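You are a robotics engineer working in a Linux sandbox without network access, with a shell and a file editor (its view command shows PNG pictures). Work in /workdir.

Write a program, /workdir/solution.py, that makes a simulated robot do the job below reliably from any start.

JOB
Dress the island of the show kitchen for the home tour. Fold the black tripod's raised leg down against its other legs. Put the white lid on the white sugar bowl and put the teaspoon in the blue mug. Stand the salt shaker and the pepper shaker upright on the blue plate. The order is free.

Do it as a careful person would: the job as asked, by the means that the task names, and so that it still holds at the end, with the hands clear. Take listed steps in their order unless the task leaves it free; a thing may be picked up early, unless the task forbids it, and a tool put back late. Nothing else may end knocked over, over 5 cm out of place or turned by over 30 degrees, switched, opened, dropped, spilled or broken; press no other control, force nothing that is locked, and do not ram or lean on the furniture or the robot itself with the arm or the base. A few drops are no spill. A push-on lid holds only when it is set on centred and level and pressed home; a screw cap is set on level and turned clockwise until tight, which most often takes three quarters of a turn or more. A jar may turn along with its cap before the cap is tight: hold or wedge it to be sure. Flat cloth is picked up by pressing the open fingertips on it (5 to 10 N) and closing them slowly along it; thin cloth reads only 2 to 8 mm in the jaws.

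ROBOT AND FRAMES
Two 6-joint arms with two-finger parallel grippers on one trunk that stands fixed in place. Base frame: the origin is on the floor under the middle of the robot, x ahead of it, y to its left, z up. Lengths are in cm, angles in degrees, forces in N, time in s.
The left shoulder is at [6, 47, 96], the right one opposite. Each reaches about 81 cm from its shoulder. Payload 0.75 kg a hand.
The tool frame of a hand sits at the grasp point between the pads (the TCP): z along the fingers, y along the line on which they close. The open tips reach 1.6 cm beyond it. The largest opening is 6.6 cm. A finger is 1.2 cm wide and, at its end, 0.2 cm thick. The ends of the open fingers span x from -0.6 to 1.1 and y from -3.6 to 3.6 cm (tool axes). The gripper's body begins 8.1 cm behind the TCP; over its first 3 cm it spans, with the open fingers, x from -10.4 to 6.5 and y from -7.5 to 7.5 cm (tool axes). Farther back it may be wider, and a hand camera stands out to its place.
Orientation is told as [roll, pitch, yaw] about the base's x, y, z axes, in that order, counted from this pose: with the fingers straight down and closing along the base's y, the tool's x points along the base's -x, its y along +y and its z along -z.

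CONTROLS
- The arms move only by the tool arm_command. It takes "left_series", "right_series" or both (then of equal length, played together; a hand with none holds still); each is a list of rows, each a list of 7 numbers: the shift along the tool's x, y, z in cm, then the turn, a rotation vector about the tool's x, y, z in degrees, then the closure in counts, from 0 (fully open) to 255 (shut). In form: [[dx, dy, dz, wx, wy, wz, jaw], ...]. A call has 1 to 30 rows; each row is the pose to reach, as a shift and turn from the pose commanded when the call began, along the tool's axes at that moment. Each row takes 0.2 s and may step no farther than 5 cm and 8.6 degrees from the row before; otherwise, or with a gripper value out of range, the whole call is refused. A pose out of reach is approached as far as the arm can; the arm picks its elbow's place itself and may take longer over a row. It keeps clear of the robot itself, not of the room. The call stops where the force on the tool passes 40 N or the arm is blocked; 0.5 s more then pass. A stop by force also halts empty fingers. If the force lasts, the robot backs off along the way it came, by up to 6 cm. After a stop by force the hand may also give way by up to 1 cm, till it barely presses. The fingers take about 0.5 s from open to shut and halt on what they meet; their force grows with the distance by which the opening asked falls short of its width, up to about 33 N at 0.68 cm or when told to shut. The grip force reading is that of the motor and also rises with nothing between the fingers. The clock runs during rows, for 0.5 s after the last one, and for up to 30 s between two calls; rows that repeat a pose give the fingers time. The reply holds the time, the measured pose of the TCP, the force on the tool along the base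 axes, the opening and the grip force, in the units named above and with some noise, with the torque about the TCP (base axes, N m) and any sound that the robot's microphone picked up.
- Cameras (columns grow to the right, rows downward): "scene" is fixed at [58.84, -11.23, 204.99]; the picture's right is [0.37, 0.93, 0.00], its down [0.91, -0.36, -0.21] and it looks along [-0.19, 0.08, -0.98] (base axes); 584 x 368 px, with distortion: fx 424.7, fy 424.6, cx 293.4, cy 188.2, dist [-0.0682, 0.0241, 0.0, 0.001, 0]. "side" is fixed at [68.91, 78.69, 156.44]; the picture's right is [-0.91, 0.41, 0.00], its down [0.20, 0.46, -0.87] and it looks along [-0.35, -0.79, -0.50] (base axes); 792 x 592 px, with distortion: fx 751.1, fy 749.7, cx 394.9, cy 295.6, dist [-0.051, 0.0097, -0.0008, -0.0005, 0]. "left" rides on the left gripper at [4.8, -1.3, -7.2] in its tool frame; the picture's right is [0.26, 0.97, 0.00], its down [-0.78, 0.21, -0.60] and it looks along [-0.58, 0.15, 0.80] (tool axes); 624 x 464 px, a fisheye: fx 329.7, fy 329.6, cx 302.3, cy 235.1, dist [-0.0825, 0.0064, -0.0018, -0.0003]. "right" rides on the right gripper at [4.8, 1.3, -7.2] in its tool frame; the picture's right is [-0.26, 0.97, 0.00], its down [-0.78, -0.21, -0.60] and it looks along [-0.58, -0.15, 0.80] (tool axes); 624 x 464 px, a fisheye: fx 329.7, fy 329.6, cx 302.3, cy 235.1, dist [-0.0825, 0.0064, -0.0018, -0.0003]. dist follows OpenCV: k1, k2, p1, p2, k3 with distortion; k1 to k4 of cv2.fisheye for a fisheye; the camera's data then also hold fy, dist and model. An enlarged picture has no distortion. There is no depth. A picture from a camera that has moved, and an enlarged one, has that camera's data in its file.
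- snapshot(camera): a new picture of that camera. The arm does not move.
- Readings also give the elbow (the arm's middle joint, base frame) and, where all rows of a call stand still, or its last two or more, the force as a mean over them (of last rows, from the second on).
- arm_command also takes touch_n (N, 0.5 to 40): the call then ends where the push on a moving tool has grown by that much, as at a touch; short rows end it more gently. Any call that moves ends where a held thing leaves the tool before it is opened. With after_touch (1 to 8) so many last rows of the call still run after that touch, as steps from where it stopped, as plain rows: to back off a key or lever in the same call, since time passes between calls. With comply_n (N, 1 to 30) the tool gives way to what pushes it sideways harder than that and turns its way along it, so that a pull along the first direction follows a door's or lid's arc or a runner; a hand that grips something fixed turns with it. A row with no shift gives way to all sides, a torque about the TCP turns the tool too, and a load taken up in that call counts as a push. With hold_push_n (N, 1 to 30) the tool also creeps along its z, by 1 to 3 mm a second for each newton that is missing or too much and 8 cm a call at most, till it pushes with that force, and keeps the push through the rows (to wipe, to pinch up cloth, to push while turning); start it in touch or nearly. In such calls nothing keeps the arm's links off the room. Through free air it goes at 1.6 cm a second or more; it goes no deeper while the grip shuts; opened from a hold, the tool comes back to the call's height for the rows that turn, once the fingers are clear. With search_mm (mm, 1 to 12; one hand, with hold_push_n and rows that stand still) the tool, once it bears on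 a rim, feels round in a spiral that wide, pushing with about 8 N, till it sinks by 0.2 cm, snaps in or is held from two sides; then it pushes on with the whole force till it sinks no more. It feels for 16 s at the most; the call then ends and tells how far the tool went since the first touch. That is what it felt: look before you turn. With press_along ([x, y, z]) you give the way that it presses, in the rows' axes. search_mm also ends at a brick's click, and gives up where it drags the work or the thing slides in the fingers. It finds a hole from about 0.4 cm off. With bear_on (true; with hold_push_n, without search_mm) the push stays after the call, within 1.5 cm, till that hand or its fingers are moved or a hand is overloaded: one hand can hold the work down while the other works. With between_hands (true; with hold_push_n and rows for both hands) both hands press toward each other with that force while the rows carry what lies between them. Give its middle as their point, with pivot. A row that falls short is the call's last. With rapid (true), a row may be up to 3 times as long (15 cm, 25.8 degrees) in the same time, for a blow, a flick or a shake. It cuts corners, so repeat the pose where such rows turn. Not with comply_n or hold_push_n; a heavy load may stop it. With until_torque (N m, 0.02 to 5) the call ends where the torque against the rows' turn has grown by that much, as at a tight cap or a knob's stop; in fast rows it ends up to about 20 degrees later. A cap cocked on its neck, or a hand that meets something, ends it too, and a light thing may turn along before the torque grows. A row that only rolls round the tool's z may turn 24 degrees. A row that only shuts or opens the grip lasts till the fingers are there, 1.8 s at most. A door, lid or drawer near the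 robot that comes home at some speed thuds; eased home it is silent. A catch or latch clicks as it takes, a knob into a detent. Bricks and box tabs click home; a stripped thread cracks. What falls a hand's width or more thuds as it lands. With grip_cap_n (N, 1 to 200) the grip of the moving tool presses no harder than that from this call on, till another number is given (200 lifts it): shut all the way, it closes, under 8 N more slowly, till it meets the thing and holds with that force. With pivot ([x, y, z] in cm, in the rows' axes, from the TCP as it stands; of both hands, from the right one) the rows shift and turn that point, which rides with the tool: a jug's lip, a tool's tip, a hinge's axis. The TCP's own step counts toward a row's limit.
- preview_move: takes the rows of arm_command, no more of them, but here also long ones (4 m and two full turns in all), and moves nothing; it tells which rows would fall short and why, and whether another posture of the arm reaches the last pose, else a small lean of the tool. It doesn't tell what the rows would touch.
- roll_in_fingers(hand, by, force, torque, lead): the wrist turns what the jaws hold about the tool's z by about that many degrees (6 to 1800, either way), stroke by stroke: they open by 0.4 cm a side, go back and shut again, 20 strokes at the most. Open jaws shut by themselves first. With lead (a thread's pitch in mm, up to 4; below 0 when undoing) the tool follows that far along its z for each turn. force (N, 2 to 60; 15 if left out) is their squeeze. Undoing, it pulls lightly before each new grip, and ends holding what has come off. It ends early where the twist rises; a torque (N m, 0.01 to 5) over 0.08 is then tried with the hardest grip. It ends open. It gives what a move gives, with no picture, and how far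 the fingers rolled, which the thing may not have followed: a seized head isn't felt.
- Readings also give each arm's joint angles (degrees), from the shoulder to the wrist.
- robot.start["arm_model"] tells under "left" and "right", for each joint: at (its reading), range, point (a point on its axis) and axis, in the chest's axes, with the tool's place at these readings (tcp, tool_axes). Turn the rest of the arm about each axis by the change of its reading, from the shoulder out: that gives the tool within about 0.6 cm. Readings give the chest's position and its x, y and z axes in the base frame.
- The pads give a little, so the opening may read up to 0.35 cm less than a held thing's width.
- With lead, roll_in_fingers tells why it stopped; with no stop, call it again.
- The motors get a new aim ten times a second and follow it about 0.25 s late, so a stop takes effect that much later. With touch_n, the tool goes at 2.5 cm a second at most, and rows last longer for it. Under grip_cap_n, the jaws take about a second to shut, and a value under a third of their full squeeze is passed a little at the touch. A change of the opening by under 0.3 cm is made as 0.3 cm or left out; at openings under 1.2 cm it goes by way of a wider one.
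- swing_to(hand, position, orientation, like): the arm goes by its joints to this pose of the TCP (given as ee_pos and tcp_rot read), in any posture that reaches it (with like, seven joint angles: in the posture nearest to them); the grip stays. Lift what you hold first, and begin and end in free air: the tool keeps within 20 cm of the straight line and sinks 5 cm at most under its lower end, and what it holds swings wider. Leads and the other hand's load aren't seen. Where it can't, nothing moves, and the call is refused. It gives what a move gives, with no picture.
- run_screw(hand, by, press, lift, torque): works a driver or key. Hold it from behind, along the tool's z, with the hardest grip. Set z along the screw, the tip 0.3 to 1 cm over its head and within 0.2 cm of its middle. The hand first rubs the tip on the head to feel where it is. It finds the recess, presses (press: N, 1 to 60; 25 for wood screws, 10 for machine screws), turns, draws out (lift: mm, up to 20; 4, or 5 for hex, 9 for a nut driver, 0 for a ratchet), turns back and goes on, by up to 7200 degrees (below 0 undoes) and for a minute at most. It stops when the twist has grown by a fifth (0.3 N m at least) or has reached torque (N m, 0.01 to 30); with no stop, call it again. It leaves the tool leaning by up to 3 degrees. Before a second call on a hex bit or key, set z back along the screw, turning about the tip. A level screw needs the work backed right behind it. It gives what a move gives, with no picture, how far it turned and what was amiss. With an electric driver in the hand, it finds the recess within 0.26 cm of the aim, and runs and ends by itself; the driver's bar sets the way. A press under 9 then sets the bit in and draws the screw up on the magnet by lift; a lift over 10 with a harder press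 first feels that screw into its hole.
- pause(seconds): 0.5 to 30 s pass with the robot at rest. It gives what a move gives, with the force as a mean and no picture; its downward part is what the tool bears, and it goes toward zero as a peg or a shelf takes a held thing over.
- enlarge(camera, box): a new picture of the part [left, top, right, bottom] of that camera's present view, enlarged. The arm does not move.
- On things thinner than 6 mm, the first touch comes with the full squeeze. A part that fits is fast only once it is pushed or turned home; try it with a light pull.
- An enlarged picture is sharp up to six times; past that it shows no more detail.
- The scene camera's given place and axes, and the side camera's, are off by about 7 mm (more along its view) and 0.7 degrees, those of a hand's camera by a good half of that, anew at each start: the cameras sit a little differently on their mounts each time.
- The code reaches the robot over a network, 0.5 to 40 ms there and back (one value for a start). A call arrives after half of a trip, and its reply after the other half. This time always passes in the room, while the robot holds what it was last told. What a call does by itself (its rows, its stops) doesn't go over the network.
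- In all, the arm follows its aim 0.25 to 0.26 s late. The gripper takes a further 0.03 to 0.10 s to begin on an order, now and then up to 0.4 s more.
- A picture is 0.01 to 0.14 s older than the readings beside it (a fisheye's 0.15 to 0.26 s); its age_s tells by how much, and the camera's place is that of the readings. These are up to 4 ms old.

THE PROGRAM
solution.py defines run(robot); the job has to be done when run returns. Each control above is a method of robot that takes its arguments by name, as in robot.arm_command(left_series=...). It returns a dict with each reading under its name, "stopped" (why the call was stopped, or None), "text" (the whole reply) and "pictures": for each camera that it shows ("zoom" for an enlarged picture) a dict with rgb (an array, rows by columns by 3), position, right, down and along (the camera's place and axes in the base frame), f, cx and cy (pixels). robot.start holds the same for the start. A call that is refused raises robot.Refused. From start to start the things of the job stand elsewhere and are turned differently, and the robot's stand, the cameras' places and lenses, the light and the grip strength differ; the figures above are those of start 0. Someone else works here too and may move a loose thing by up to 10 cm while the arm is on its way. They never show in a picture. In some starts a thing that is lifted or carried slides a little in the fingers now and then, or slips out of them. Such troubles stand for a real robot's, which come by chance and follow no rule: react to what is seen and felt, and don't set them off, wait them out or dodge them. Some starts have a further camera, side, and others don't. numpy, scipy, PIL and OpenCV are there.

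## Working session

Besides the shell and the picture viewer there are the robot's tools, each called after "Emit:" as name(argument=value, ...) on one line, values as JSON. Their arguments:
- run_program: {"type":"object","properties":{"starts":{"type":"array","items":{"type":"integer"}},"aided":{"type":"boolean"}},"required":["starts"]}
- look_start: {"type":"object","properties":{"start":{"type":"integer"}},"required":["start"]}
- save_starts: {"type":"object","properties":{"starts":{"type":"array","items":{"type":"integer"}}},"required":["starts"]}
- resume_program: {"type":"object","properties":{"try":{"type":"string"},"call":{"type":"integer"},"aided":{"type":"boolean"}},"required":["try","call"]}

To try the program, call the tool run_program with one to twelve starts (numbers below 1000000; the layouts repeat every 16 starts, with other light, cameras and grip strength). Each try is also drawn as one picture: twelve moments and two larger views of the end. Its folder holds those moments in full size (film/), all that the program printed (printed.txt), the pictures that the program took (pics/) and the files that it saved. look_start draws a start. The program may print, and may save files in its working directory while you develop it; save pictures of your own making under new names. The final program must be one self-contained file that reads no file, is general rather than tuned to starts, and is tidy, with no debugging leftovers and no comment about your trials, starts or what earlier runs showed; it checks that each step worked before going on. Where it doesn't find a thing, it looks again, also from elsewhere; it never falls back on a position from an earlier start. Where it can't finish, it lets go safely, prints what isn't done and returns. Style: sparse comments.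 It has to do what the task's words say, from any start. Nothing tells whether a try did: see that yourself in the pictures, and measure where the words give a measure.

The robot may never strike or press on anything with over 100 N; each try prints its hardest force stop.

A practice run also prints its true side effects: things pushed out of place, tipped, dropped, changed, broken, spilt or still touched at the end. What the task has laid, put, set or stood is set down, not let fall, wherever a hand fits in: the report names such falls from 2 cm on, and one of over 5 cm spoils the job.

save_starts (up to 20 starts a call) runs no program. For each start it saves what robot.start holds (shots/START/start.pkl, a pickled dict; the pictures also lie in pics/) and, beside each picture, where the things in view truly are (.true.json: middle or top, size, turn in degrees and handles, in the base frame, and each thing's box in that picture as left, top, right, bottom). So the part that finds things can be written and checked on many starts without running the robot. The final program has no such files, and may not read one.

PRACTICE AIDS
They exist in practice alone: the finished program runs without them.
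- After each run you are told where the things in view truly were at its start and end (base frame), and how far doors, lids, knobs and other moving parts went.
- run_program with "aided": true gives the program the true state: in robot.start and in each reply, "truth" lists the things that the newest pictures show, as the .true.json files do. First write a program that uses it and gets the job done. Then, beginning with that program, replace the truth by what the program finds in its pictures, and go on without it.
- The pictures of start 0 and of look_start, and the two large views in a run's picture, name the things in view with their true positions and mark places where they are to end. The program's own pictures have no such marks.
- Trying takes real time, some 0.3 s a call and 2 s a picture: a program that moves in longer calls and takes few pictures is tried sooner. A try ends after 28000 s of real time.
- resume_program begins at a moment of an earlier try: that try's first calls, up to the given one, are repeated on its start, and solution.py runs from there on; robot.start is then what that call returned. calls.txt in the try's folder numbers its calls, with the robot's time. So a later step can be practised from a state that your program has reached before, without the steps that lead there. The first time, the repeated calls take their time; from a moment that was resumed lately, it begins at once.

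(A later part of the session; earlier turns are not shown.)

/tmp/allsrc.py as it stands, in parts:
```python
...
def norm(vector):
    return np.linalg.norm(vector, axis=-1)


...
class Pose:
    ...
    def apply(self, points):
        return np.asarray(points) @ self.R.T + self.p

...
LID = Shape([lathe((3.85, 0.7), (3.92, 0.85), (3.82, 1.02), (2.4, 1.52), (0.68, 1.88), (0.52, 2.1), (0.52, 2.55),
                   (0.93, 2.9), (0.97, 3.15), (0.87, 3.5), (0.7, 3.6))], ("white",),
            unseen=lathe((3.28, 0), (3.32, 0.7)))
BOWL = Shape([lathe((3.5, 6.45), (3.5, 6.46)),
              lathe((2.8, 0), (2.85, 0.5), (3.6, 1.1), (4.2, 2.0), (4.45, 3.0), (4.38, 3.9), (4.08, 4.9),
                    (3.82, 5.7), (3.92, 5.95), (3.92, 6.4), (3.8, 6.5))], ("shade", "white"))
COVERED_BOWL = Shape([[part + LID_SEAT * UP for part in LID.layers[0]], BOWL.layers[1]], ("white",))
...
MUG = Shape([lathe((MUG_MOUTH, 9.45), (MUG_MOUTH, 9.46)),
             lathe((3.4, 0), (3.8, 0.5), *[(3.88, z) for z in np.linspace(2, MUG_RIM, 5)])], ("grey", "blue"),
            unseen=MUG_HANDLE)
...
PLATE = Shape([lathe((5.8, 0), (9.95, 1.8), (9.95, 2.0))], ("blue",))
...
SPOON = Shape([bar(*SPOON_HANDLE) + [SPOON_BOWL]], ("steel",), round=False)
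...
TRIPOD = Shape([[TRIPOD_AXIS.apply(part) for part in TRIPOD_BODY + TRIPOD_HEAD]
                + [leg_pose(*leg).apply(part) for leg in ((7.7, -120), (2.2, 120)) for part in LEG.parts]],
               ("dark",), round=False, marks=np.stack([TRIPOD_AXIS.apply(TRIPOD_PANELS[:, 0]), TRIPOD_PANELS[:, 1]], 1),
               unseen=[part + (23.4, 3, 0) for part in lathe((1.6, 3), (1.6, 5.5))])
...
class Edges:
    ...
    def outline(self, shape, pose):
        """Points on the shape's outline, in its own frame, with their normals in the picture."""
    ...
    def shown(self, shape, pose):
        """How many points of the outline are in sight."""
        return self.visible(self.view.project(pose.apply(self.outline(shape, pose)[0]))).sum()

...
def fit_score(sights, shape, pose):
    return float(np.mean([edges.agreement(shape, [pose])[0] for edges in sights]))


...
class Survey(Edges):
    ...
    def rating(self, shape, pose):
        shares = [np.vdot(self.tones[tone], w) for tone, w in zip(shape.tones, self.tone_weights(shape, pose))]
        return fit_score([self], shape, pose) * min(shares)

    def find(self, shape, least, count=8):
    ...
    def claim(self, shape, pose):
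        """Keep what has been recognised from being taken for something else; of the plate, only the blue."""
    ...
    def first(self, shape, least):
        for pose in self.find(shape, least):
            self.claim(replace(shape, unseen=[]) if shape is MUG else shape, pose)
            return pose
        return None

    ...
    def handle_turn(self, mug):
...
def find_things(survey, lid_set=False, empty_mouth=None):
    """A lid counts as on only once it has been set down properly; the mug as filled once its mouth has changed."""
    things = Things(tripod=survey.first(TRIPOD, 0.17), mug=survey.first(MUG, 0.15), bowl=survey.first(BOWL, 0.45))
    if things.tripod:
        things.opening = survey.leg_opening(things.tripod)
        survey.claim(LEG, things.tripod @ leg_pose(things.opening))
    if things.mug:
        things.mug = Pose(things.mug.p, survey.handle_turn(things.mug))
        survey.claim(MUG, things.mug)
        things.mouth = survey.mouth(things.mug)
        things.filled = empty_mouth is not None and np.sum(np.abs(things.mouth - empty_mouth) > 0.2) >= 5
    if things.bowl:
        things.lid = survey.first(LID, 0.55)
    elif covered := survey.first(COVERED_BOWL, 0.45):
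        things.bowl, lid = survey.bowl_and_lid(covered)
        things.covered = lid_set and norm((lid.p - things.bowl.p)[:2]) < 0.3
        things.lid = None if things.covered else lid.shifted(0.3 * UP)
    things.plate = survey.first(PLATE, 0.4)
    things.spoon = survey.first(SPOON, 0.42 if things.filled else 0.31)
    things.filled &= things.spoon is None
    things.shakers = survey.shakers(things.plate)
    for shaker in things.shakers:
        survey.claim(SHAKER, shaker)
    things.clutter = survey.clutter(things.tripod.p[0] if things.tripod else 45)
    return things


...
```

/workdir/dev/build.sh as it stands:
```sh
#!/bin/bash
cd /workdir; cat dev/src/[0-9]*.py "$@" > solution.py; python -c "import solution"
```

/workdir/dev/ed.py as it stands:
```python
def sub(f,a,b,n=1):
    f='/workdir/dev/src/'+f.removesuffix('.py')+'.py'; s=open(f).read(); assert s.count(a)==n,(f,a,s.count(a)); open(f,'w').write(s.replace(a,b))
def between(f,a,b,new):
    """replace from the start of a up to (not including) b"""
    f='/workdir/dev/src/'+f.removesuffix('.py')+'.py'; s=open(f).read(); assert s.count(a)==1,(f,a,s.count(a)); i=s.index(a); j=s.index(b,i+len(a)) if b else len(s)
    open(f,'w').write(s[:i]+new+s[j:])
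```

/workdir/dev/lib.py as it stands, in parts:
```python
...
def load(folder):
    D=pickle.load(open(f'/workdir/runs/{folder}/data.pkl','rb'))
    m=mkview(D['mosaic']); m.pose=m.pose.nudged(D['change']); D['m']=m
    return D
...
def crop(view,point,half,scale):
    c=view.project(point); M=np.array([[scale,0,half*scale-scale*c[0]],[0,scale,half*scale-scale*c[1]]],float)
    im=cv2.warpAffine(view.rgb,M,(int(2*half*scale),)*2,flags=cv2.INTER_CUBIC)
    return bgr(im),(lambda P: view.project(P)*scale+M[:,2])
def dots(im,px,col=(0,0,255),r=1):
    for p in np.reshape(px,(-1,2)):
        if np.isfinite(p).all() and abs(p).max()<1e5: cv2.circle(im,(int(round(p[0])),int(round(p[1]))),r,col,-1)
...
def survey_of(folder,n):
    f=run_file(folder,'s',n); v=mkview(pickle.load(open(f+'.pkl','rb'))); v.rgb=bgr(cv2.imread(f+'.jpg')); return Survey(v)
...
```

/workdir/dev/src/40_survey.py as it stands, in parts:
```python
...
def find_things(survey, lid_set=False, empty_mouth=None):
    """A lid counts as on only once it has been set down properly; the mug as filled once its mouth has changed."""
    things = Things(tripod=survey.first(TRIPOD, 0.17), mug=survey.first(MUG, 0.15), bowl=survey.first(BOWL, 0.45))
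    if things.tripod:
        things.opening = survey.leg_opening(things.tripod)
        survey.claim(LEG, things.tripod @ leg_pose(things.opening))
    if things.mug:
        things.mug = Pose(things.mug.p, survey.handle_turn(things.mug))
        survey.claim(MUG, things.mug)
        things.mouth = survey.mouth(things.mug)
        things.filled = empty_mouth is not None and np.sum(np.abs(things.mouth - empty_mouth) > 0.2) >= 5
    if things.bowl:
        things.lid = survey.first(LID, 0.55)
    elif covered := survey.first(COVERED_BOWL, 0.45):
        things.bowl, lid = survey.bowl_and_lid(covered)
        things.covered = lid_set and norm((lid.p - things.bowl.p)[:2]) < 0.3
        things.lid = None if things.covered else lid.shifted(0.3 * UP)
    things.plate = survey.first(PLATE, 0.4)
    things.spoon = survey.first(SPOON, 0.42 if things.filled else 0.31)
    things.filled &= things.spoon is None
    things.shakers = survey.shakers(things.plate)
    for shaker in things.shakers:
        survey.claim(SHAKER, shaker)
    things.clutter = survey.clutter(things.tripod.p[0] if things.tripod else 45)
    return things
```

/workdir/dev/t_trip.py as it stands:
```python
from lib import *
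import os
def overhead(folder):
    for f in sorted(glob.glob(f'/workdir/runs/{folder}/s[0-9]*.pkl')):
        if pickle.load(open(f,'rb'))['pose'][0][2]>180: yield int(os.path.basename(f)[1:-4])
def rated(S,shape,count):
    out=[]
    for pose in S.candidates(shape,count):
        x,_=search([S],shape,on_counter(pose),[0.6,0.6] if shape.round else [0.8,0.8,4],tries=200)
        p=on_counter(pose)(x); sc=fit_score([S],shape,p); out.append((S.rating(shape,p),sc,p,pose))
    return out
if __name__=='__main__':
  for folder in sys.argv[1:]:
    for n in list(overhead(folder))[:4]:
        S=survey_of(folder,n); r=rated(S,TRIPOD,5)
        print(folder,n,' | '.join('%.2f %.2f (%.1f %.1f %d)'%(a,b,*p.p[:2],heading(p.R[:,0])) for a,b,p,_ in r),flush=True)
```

```bash
cd /workdir/dev; sort /tmp/c0.txt /tmp/c1.txt | awk '{printf "%s ", $0; if(NR%3==0) print ""}' | sed 's/_start/_/g; s/open //g; s/cov //g; s/False/F/g; s/True/T/g'; python - <<'E'
import pickle,numpy as np,collections
R=pickle.load(open('/tmp/all_0.pkl','rb'))+pickle.load(open('/tmp/all_1.pkl','rb'))
acc=collections.defaultdict(list);rej=collections.defaultdict(list);rank=collections.defaultdict(list)
for f,n,rec in R:
    for name,least,d in rec:
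        k=(name,least)
        for i,(r,kk) in enumerate(d):
            if r>least and i<(2 if name=='CAP' else 1): acc[k].append((round(float(r),2),f[4:],n)); rank[k].append(kk)
            else: rej[k].append((round(float(r),2),f[4:],n))
for k in rej: print(k,len(acc[k]),'lowest accepted',sorted(acc[k])[:4],'\n      highest rejected',sorted(rej[k])[-4:],'ranks',np.bincount(rank[k]) if rank[k] else '')
E
```

```text
013_16 1 44 F sh 2 2 24s 013_16 23 4 T sh 2 2 26s 013_16 93 1 T sh 2 0 27s 
013_24 1 44 F sh 2 2 23s 013_24 111 0 T sh 2 0 23s 013_24 35 0 T sh 2 2 22s 
014_17 1 45 F sh 2 2 25s 014_17 23 0 T sh 2 2 26s 014_17 87 0 T sh 2 0 25s 
014_18 1 46 F sh 2 2 22s 014_18 133 1 T sh 2 0 26s 014_18 35 1 T sh 2 2 26s 
014_19 1 43 F sh 2 2 25s 014_19 23 5 T sh 2 2 27s 014_19 73 4 T sh 2 0 26s 
014_20 1 43 F sh 2 2 24s 014_20 23 0 T sh 2 2 28s 014_20 92 0 T sh 2 0 27s 
014_21 1 46 F sh 2 2 25s 014_21 23 1 T sh 2 2 26s 014_21 85 1 T sh 2 0 28s 
014_22 1 43 F sh 2 2 26s 014_22 23 2 T sh 2 2 28s 014_22 84 1 T sh 2 0 27s 
014_23 1 43 F sh 2 2 26s 014_23 13 3 F sh 2 2 27s 014_23 72 3 F sh 2 0 25s 
014_25 1 43 F sh 2 2 25s 014_25 145 2 T sh 2 0 25s 014_25 23 2 T sh 2 2 25s 
014_26 1 47 F sh 2 2 27s 014_26 23 1 T sh 2 2 27s 014_26 95 1 T sh 2 0 25s 
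014_27 1 44 F sh 2 2 27s 014_27 23 1 T sh 2 2 28s 014_27 80 1 T sh 2 0 25s 
014_28 1 49 F sh 2 2 25s 014_28 23 1 T sh 2 2 23s 014_28 68 0 T sh 2 0 25s 
014_29 1 43 F sh 2 2 23s 014_29 23 3 T sh 2 2 25s 014_29 94 3 T sh 2 0 25s 
016_1 1 45 F sh 2 2 24s 016_1 127 1 T sh 2 0 21s 016_1 23 1 F sh 2 2 26s 
016_14 1 42 F sh 2 2 24s 016_14 103 4 T sh 2 0 22s 016_14 23 1 T sh 2 2 24s 
016_4 1 43 F sh 2 2 22s 016_4 128 1 T sh 2 0 25s 016_4 23 0 F sh 2 2 24s 
016_6 1 44 F sh 2 2 20s 016_6 135 2 T sh 2 0 26s 016_6 25 2 F sh 2 2 24s 
017_30 1 44 F sh 2 2 24s 017_30 23 2 T sh 2 2 26s 017_30 80 2 T sh 2 0 25s 
017_31 1 46 F sh 2 2 24s 017_31 164 1 T sh 2 1 26s 017_31 5 1 F sh 2 2 24s 
017_32 1 46 F sh 2 2 22s 017_32 23 1 T sh 2 2 24s 017_32 93 1 T sh 2 0 27s 
017_33 1 47 F sh 2 2 21s 017_33 23 2 T sh 2 2 23s 017_33 80 1 T sh 2 0 21s 
017_34 1 46 F sh 2 2 24s 017_34 117 1 T sh 2 0 19s 017_34 17 1 T sh 2 2 24s 
017_35 1 47 F sh 2 2 22s 017_35 6 3 F sh 2 2 24s 017_35 87 3 F sh 2 0 22s 
017_36 1 46 F sh 2 2 22s 017_36 23 0 T sh 2 2 24s 017_36 84 0 T sh 2 0 25s 
017_37 1 43 F sh 2 2 26s 017_37 23 2 T sh 2 2 25s 017_37 80 2 T sh 2 0 24s 
017_38 1 45 F sh 2 2 23s 017_38 23 2 T sh 2 2 22s 017_38 86 2 T sh 2 0 22s 
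017_39 1 44 F sh 2 2 24s 017_39 23 3 T sh 2 2 24s 017_39 80 4 T sh 2 0 23s 
017_40 1 44 F sh 2 2 21s 017_40 23 2 T sh 2 2 21s 017_40 87 1 T sh 2 0 26s 
017_41 1 47 F sh 2 2 20s 017_41 23 1 T sh 2 2 24s 017_41 80 1 T sh 2 0 27s 
('TRIPOD', 0.17) 90 lowest accepted [(0.2, 'start28', 23), (0.2, 'start28', 68), (0.2, 'start37', 23), (0.2, 'start37', 80)] 
      highest rejected [(0.13, 'start38', 86), (0.14, 'start41', 1), (0.14, 'start41', 23), (0.14, 'start41', 80)] ranks [90]
('MUG', 0.15) 90 lowest accepted [(0.48, 'start26', 95), (0.5, 'start26', 1), (0.5, 'start26', 23), (0.51, 'start14', 1)] 
      highest rejected [(0.02, 'start35', 87), (0.04, 'start28', 1), (0.05, 'start28', 23), (0.05, 'start28', 68)] ranks [57  5 28]
('BOWL', 0.45) 33 lowest accepted [(0.71, 'start38', 1), (0.72, 'start30', 1), (0.73, 'start1', 1), (0.73, 'start24', 1)] 
      highest rejected [(0.18, 'start28', 23), (0.18, 'start38', 86), (0.19, 'start28', 1), (0.2, 'start28', 68)] ranks [24  9]
('LID', 0.55) 33 lowest accepted [(0.81, 'start35', 6), (0.82, 'start35', 1), (0.84, 'start27', 1), (0.84, 'start35', 87)] 
      highest rejected [(0.28, 'start1', 1), (0.28, 'start38', 1), (0.31, 'start34', 1), (0.37, 'start23', 1)] ranks [33]
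('PLATE', 0.4) 90 lowest accepted [(0.71, 'start31', 164), (0.72, 'start30', 80), (0.75, 'start38', 86), (0.76, 'start17', 87)] 
      highest rejected [(0.12, 'start4', 1), (0.12, 'start4', 23), (0.12, 'start40', 1), (0.13, 'start29', 23)] ranks [90]
('SPOON', 0.31) 62 lowest accepted [(0.35, 'start27', 80), (0.4, 'start22', 1), (0.4, 'start22', 23), (0.4, 'start28', 68)] 
      highest rejected [(0.24, 'start41', 80), (0.27, 'start26', 1), (0.28, 'start27', 23), (0.29, 'start27', 1)] ranks [61  0  0  0  0  1]
('CAP', 0.08) 180 lowest accepted [(0.17, 'start32', 1), (0.18, 'start32', 23), (0.18, 'start37', 23), (0.19, 'start19', 23)] 
      highest rejected [(0.1, 'start20', 92), (0.11, 'start17', 87), (0.11, 'start20', 1), (0.11, 'start20', 23)] ranks [90 90]
('WPLATE', 0.15) 90 lowest accepted [(0.52, 'start30', 23), (0.52, 'start30', 80), (0.52, 'start38', 23), (0.52, 'start39', 1)] 
      highest rejected [(0.27, 'start30', 23), (0.29, 'start30', 1), (0.29, 'start30', 80), (0.33, 'start31', 164)] ranks [90]
('COVERED_BOWL', 0.45) 57 lowest accepted [(0.59, 'start6', 25), (0.66, 'start23', 13), (0.66, 'start23', 72), (0.69, 'start4', 23)] 
      highest rejected [(0.25, 'start20', 23), (0.26, 'start20', 92), (0.28, 'start20', 23), (0.3, 'start20', 92)] ranks [57]
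```

```bash
cd /workdir/dev; python - <<'E'
import pickle,numpy as np
R=pickle.load(open('/tmp/all_0.pkl','rb'))+pickle.load(open('/tmp/all_1.pkl','rb'))
o=[]
for f,n,rec in sorted(R,key=lambda r:r[:2]):
    d=[d for name,least,d in rec if name=='SPOON'][0]; o.append('%s#%d %.2f/%.2f'%(f[9:],n,d[0][0],d[1][0] if len(d)>1 else 0))
for k in range(0,len(o),6): print(' | '.join(o[k:k+6]))
E
cat > t_sp.py <<'E'
from t_trip import *
import allsrc
ims=[]
for folder,n in [x.split(':') for x in sys.argv[1:]]:
    S=survey_of(folder,int(n)); 
    mug=S.first(MUG,0.15); mug=Pose(mug.p,S.handle_turn(mug)); S.claim(MUG,mug); S.first(BOWL,0.45) and S.first(LID,.55) or S.first(COVERED_BOWL,.45); S.first(PLATE,.4)
    r=sorted(rated(S,SPOON,8),key=lambda e:-e[0]); a,b,p,_=r[0]; print(folder,n,'%.2f %.2f'%(a,b),p.p)
    im,pr=crop(S.view,p.p,120,1.6); dots(im,pr(p.apply(S.outline(SPOON,p)[0][::4]))); ims.append(im)
cv2.imwrite('/tmp/a.png',np.hstack(ims))
E
python t_sp.py 014_start27:80 014_start28:68 014_start22:1 017_start41:80
```

```text
16#1 0.67/0.13 | 16#23 0.66/0.13 | 16#93 0.16/0.15 | 24#1 0.59/0.19 | 24#35 0.58/0.18 | 24#111 0.18/0.15
17#1 0.61/0.19 | 17#23 0.61/0.19 | 17#87 0.15/0.12 | 18#1 0.61/0.16 | 18#35 0.58/0.16 | 18#133 0.14/0.13
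19#1 0.67/0.23 | 19#23 0.65/0.24 | 19#73 0.23/0.13 | 20#1 0.65/0.19 | 20#23 0.65/0.18 | 20#92 0.24/0.18
21#1 0.66/0.16 | 21#23 0.67/0.16 | 21#85 0.17/0.14 | 22#1 0.40/0.16 | 22#23 0.40/0.16 | 22#84 0.13/0.13
23#1 0.72/0.21 | 23#13 0.70/0.22 | 23#72 0.23/0.16 | 25#1 0.56/0.15 | 25#23 0.56/0.16 | 25#145 0.15/0.14
26#1 0.59/0.27 | 26#23 0.57/0.22 | 26#95 0.21/0.17 | 27#1 0.59/0.29 | 27#23 0.59/0.28 | 27#80 0.35/0.13
28#1 0.51/0.15 | 28#23 0.51/0.13 | 28#68 0.40/0.15 | 29#1 0.61/0.17 | 29#23 0.62/0.17 | 29#94 0.13/0.12
1#1 0.63/0.19 | 1#23 0.62/0.19 | 1#127 0.14/0.13 | 14#1 0.45/0.20 | 14#23 0.46/0.21 | 14#103 0.21/0.16
4#1 0.63/0.16 | 4#23 0.65/0.18 | 4#128 0.15/0.12 | 6#1 0.62/0.17 | 6#25 0.62/0.17 | 6#135 0.13/0.13
30#1 0.42/0.20 | 30#23 0.43/0.21 | 30#80 0.15/0.14 | 31#1 0.47/0.14 | 31#5 0.49/0.12 | 31#164 0.13/0.13
32#1 0.68/0.21 | 32#23 0.66/0.21 | 32#93 0.20/0.12 | 33#1 0.63/0.19 | 33#23 0.63/0.20 | 33#80 0.18/0.12
34#1 0.71/0.14 | 34#17 0.69/0.12 | 34#117 0.13/0.11 | 35#1 0.53/0.17 | 35#6 0.53/0.17 | 35#87 0.17/0.14
36#1 0.68/0.15 | 36#23 0.67/0.15 | 36#84 0.16/0.12 | 37#1 0.66/0.15 | 37#23 0.66/0.15 | 37#80 0.15/0.14
38#1 0.44/0.15 | 38#23 0.42/0.15 | 38#86 0.16/0.15 | 39#1 0.75/0.18 | 39#23 0.78/0.19 | 39#80 0.14/0.11
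40#1 0.65/0.19 | 40#23 0.65/0.23 | 40#87 0.21/0.13 | 41#1 0.50/0.17 | 41#23 0.52/0.17 | 41#80 0.24/0.17
014_start27 80 0.35 0.77 [ 64.79 -71.38  91.5 ]
014_start28 68 0.40 0.68 [39.22 -5.86 91.5 ]
014_start22 1 0.40 0.63 [ 36.19 -26.78  91.5 ]
017_start41 80 0.24 0.53 [ 61.65 -74.21  91.5 ]
```

View /tmp/a.png

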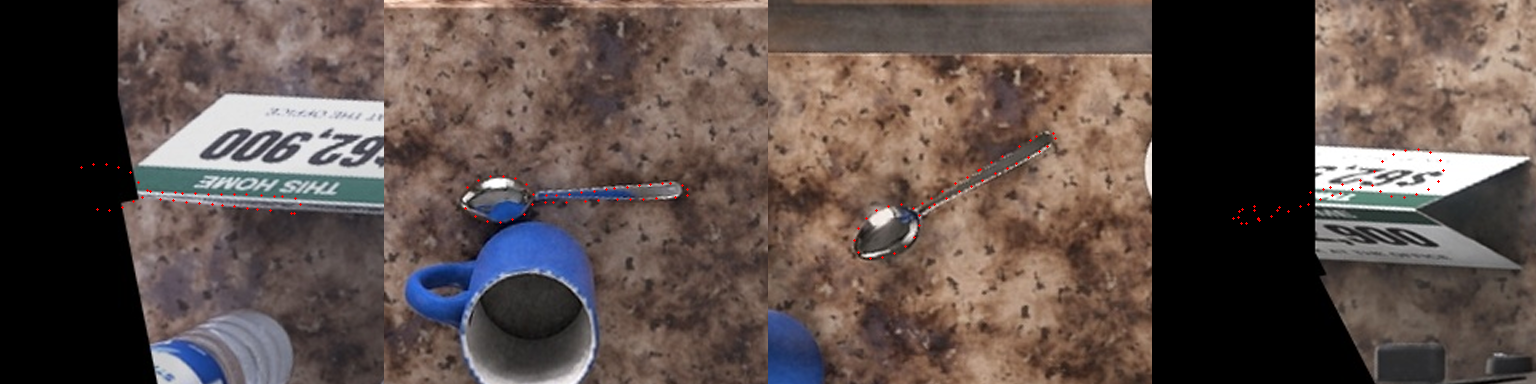

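```bash
cd /workdir/dev; python - <<'E'
import sys; sys.path.insert(0,'/workdir/dev')
from ed import *
f='40_survey'
sub(f,'''        return fit_score([self], shape, pose) * min(shares)
''','''        in_sight = self.shown(shape, pose) / max(len(self.outline(shape, pose)[0]), 1)
        return fit_score([self], shape, pose) * min(shares) * in_sight
''')
sub(f,'survey.first(TRIPOD, 0.17)','survey.first(TRIPOD, 0.15)')
E
cat > t_sp.py <<'E'
from t_trip import *
import allsrc
ims=[]
for folder,n in [x.split(':') for x in sys.argv[1:]]:
    S=survey_of(folder,int(n)); 
    mug=S.first(MUG,0.15); mug=Pose(mug.p,S.handle_turn(mug)); S.claim(MUG,mug); S.first(BOWL,0.45) and S.first(LID,.55) or S.first(COVERED_BOWL,.45); S.first(PLATE,.4)
    r=sorted(rated(S,SPOON,8),key=lambda e:-e[0]); d=[]
    for e in r:
        if all(norm(e[2].p-o[2].p)>3.5 for o in d): d.append(e)
    print(folder,n,' | '.join('%.2f %.2f %s'%(a,b,p.p[:2].round()) for a,b,p,_ in d[:3]),flush=True)
E
python t_sp.py 014_start27:80 014_start27:1 014_start26:1 014_start19:23 014_start23:72 & python t_sp.py 014_start20:92 017_start40:23 017_start41:80 016_start14:103 017_start32:93; wait
```

```text
014_start27 80 0.28 0.77 [ 65. -71.] | 0.13 0.55 [ 65. -63.] | 0.12 0.44 [ 67. -23.]
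014_start20 92 0.24 0.54 [ 23. -40.] | 0.18 0.59 [ 24. -20.] | 0.16 0.37 [68. 12.]
014_start27 1 0.59 0.73 [ 44. -15.] | 0.29 0.58 [ 65. -63.] | 0.20 0.50 [41.  2.]
017_start40 23 0.65 0.70 [ 39. -36.] | 0.22 0.59 [ 66. -69.] | 0.14 0.36 [ 33. -39.]
014_start26 1 0.59 0.66 [ 42. -30.] | 0.26 0.62 [ 66. -69.] | 0.15 0.53 [38. -8.]
017_start41 80 0.16 0.56 [ 66. -70.] | 0.14 0.49 [ 69. -33.] | 0.13 0.53 [ 62. -74.]
014_start19 23 0.65 0.77 [ 32. -11.] | 0.24 0.65 [ 60. -57.] | 0.15 0.50 [20. -0.]
016_start14 103 0.21 0.61 [ 55. -67.] | 0.16 0.49 [ 62. -28.] | 0.15 0.50 [ 61. -67.]
014_start23 72 0.23 0.56 [ 65. -62.] | 0.16 0.50 [ 68. -23.] | 0.12 0.44 [ 70. -35.]
017_start32 93 0.19 0.48 [ 33. -68.] | 0.12 0.37 [32. -5.] | 0.11 0.30 [65.  7.]
```

```bash
cd /workdir/dev; python - <<'E'
import sys; sys.path.insert(0,'/workdir/dev')
from ed import *
sub('40_survey','0.42 if things.filled else 0.31','0.36 if things.filled else 0.31')
E
./build.sh dev/t_log.py; rm -rf src_v17; cp -r src src_v17; python t_plan.py 0 2>&1 | tail -3 | cut -c1-200
```

```text
10 lid r 1.1(0.1 0.5) t54/54 z3.8 0s | STAGE None 4.5 | tea r 1.9(0.0 1.7) t35/43 z7.8 8s | sha l 1.6(0.1 1.4) t54/54 z4.4 6s | sha l 0.9(0.1 0.7) t54/54 z4.4 1s
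12 lid l 2.4(0.1 1.3) t60/64 z3.7 0s | tea r 2.2(0.0 1.5) t35/67 z8.2 1s | sha l 1.4(0.1 1.3) t54/54 z4.4 8s | sha l 0.8(0.1 0.6) t54/54 z4.4 1s
14 lid r 0.7(0.1 0.6) t45/45 z3.8 0s | tea r 1.9(0.0 1.7) t35/43 z7.8 3s | sha l 1.5(0.1 1.4) t54/54 z4.4 8s | sha l 0.8(0.1 0.7) t54/54 z4.4 2s
```

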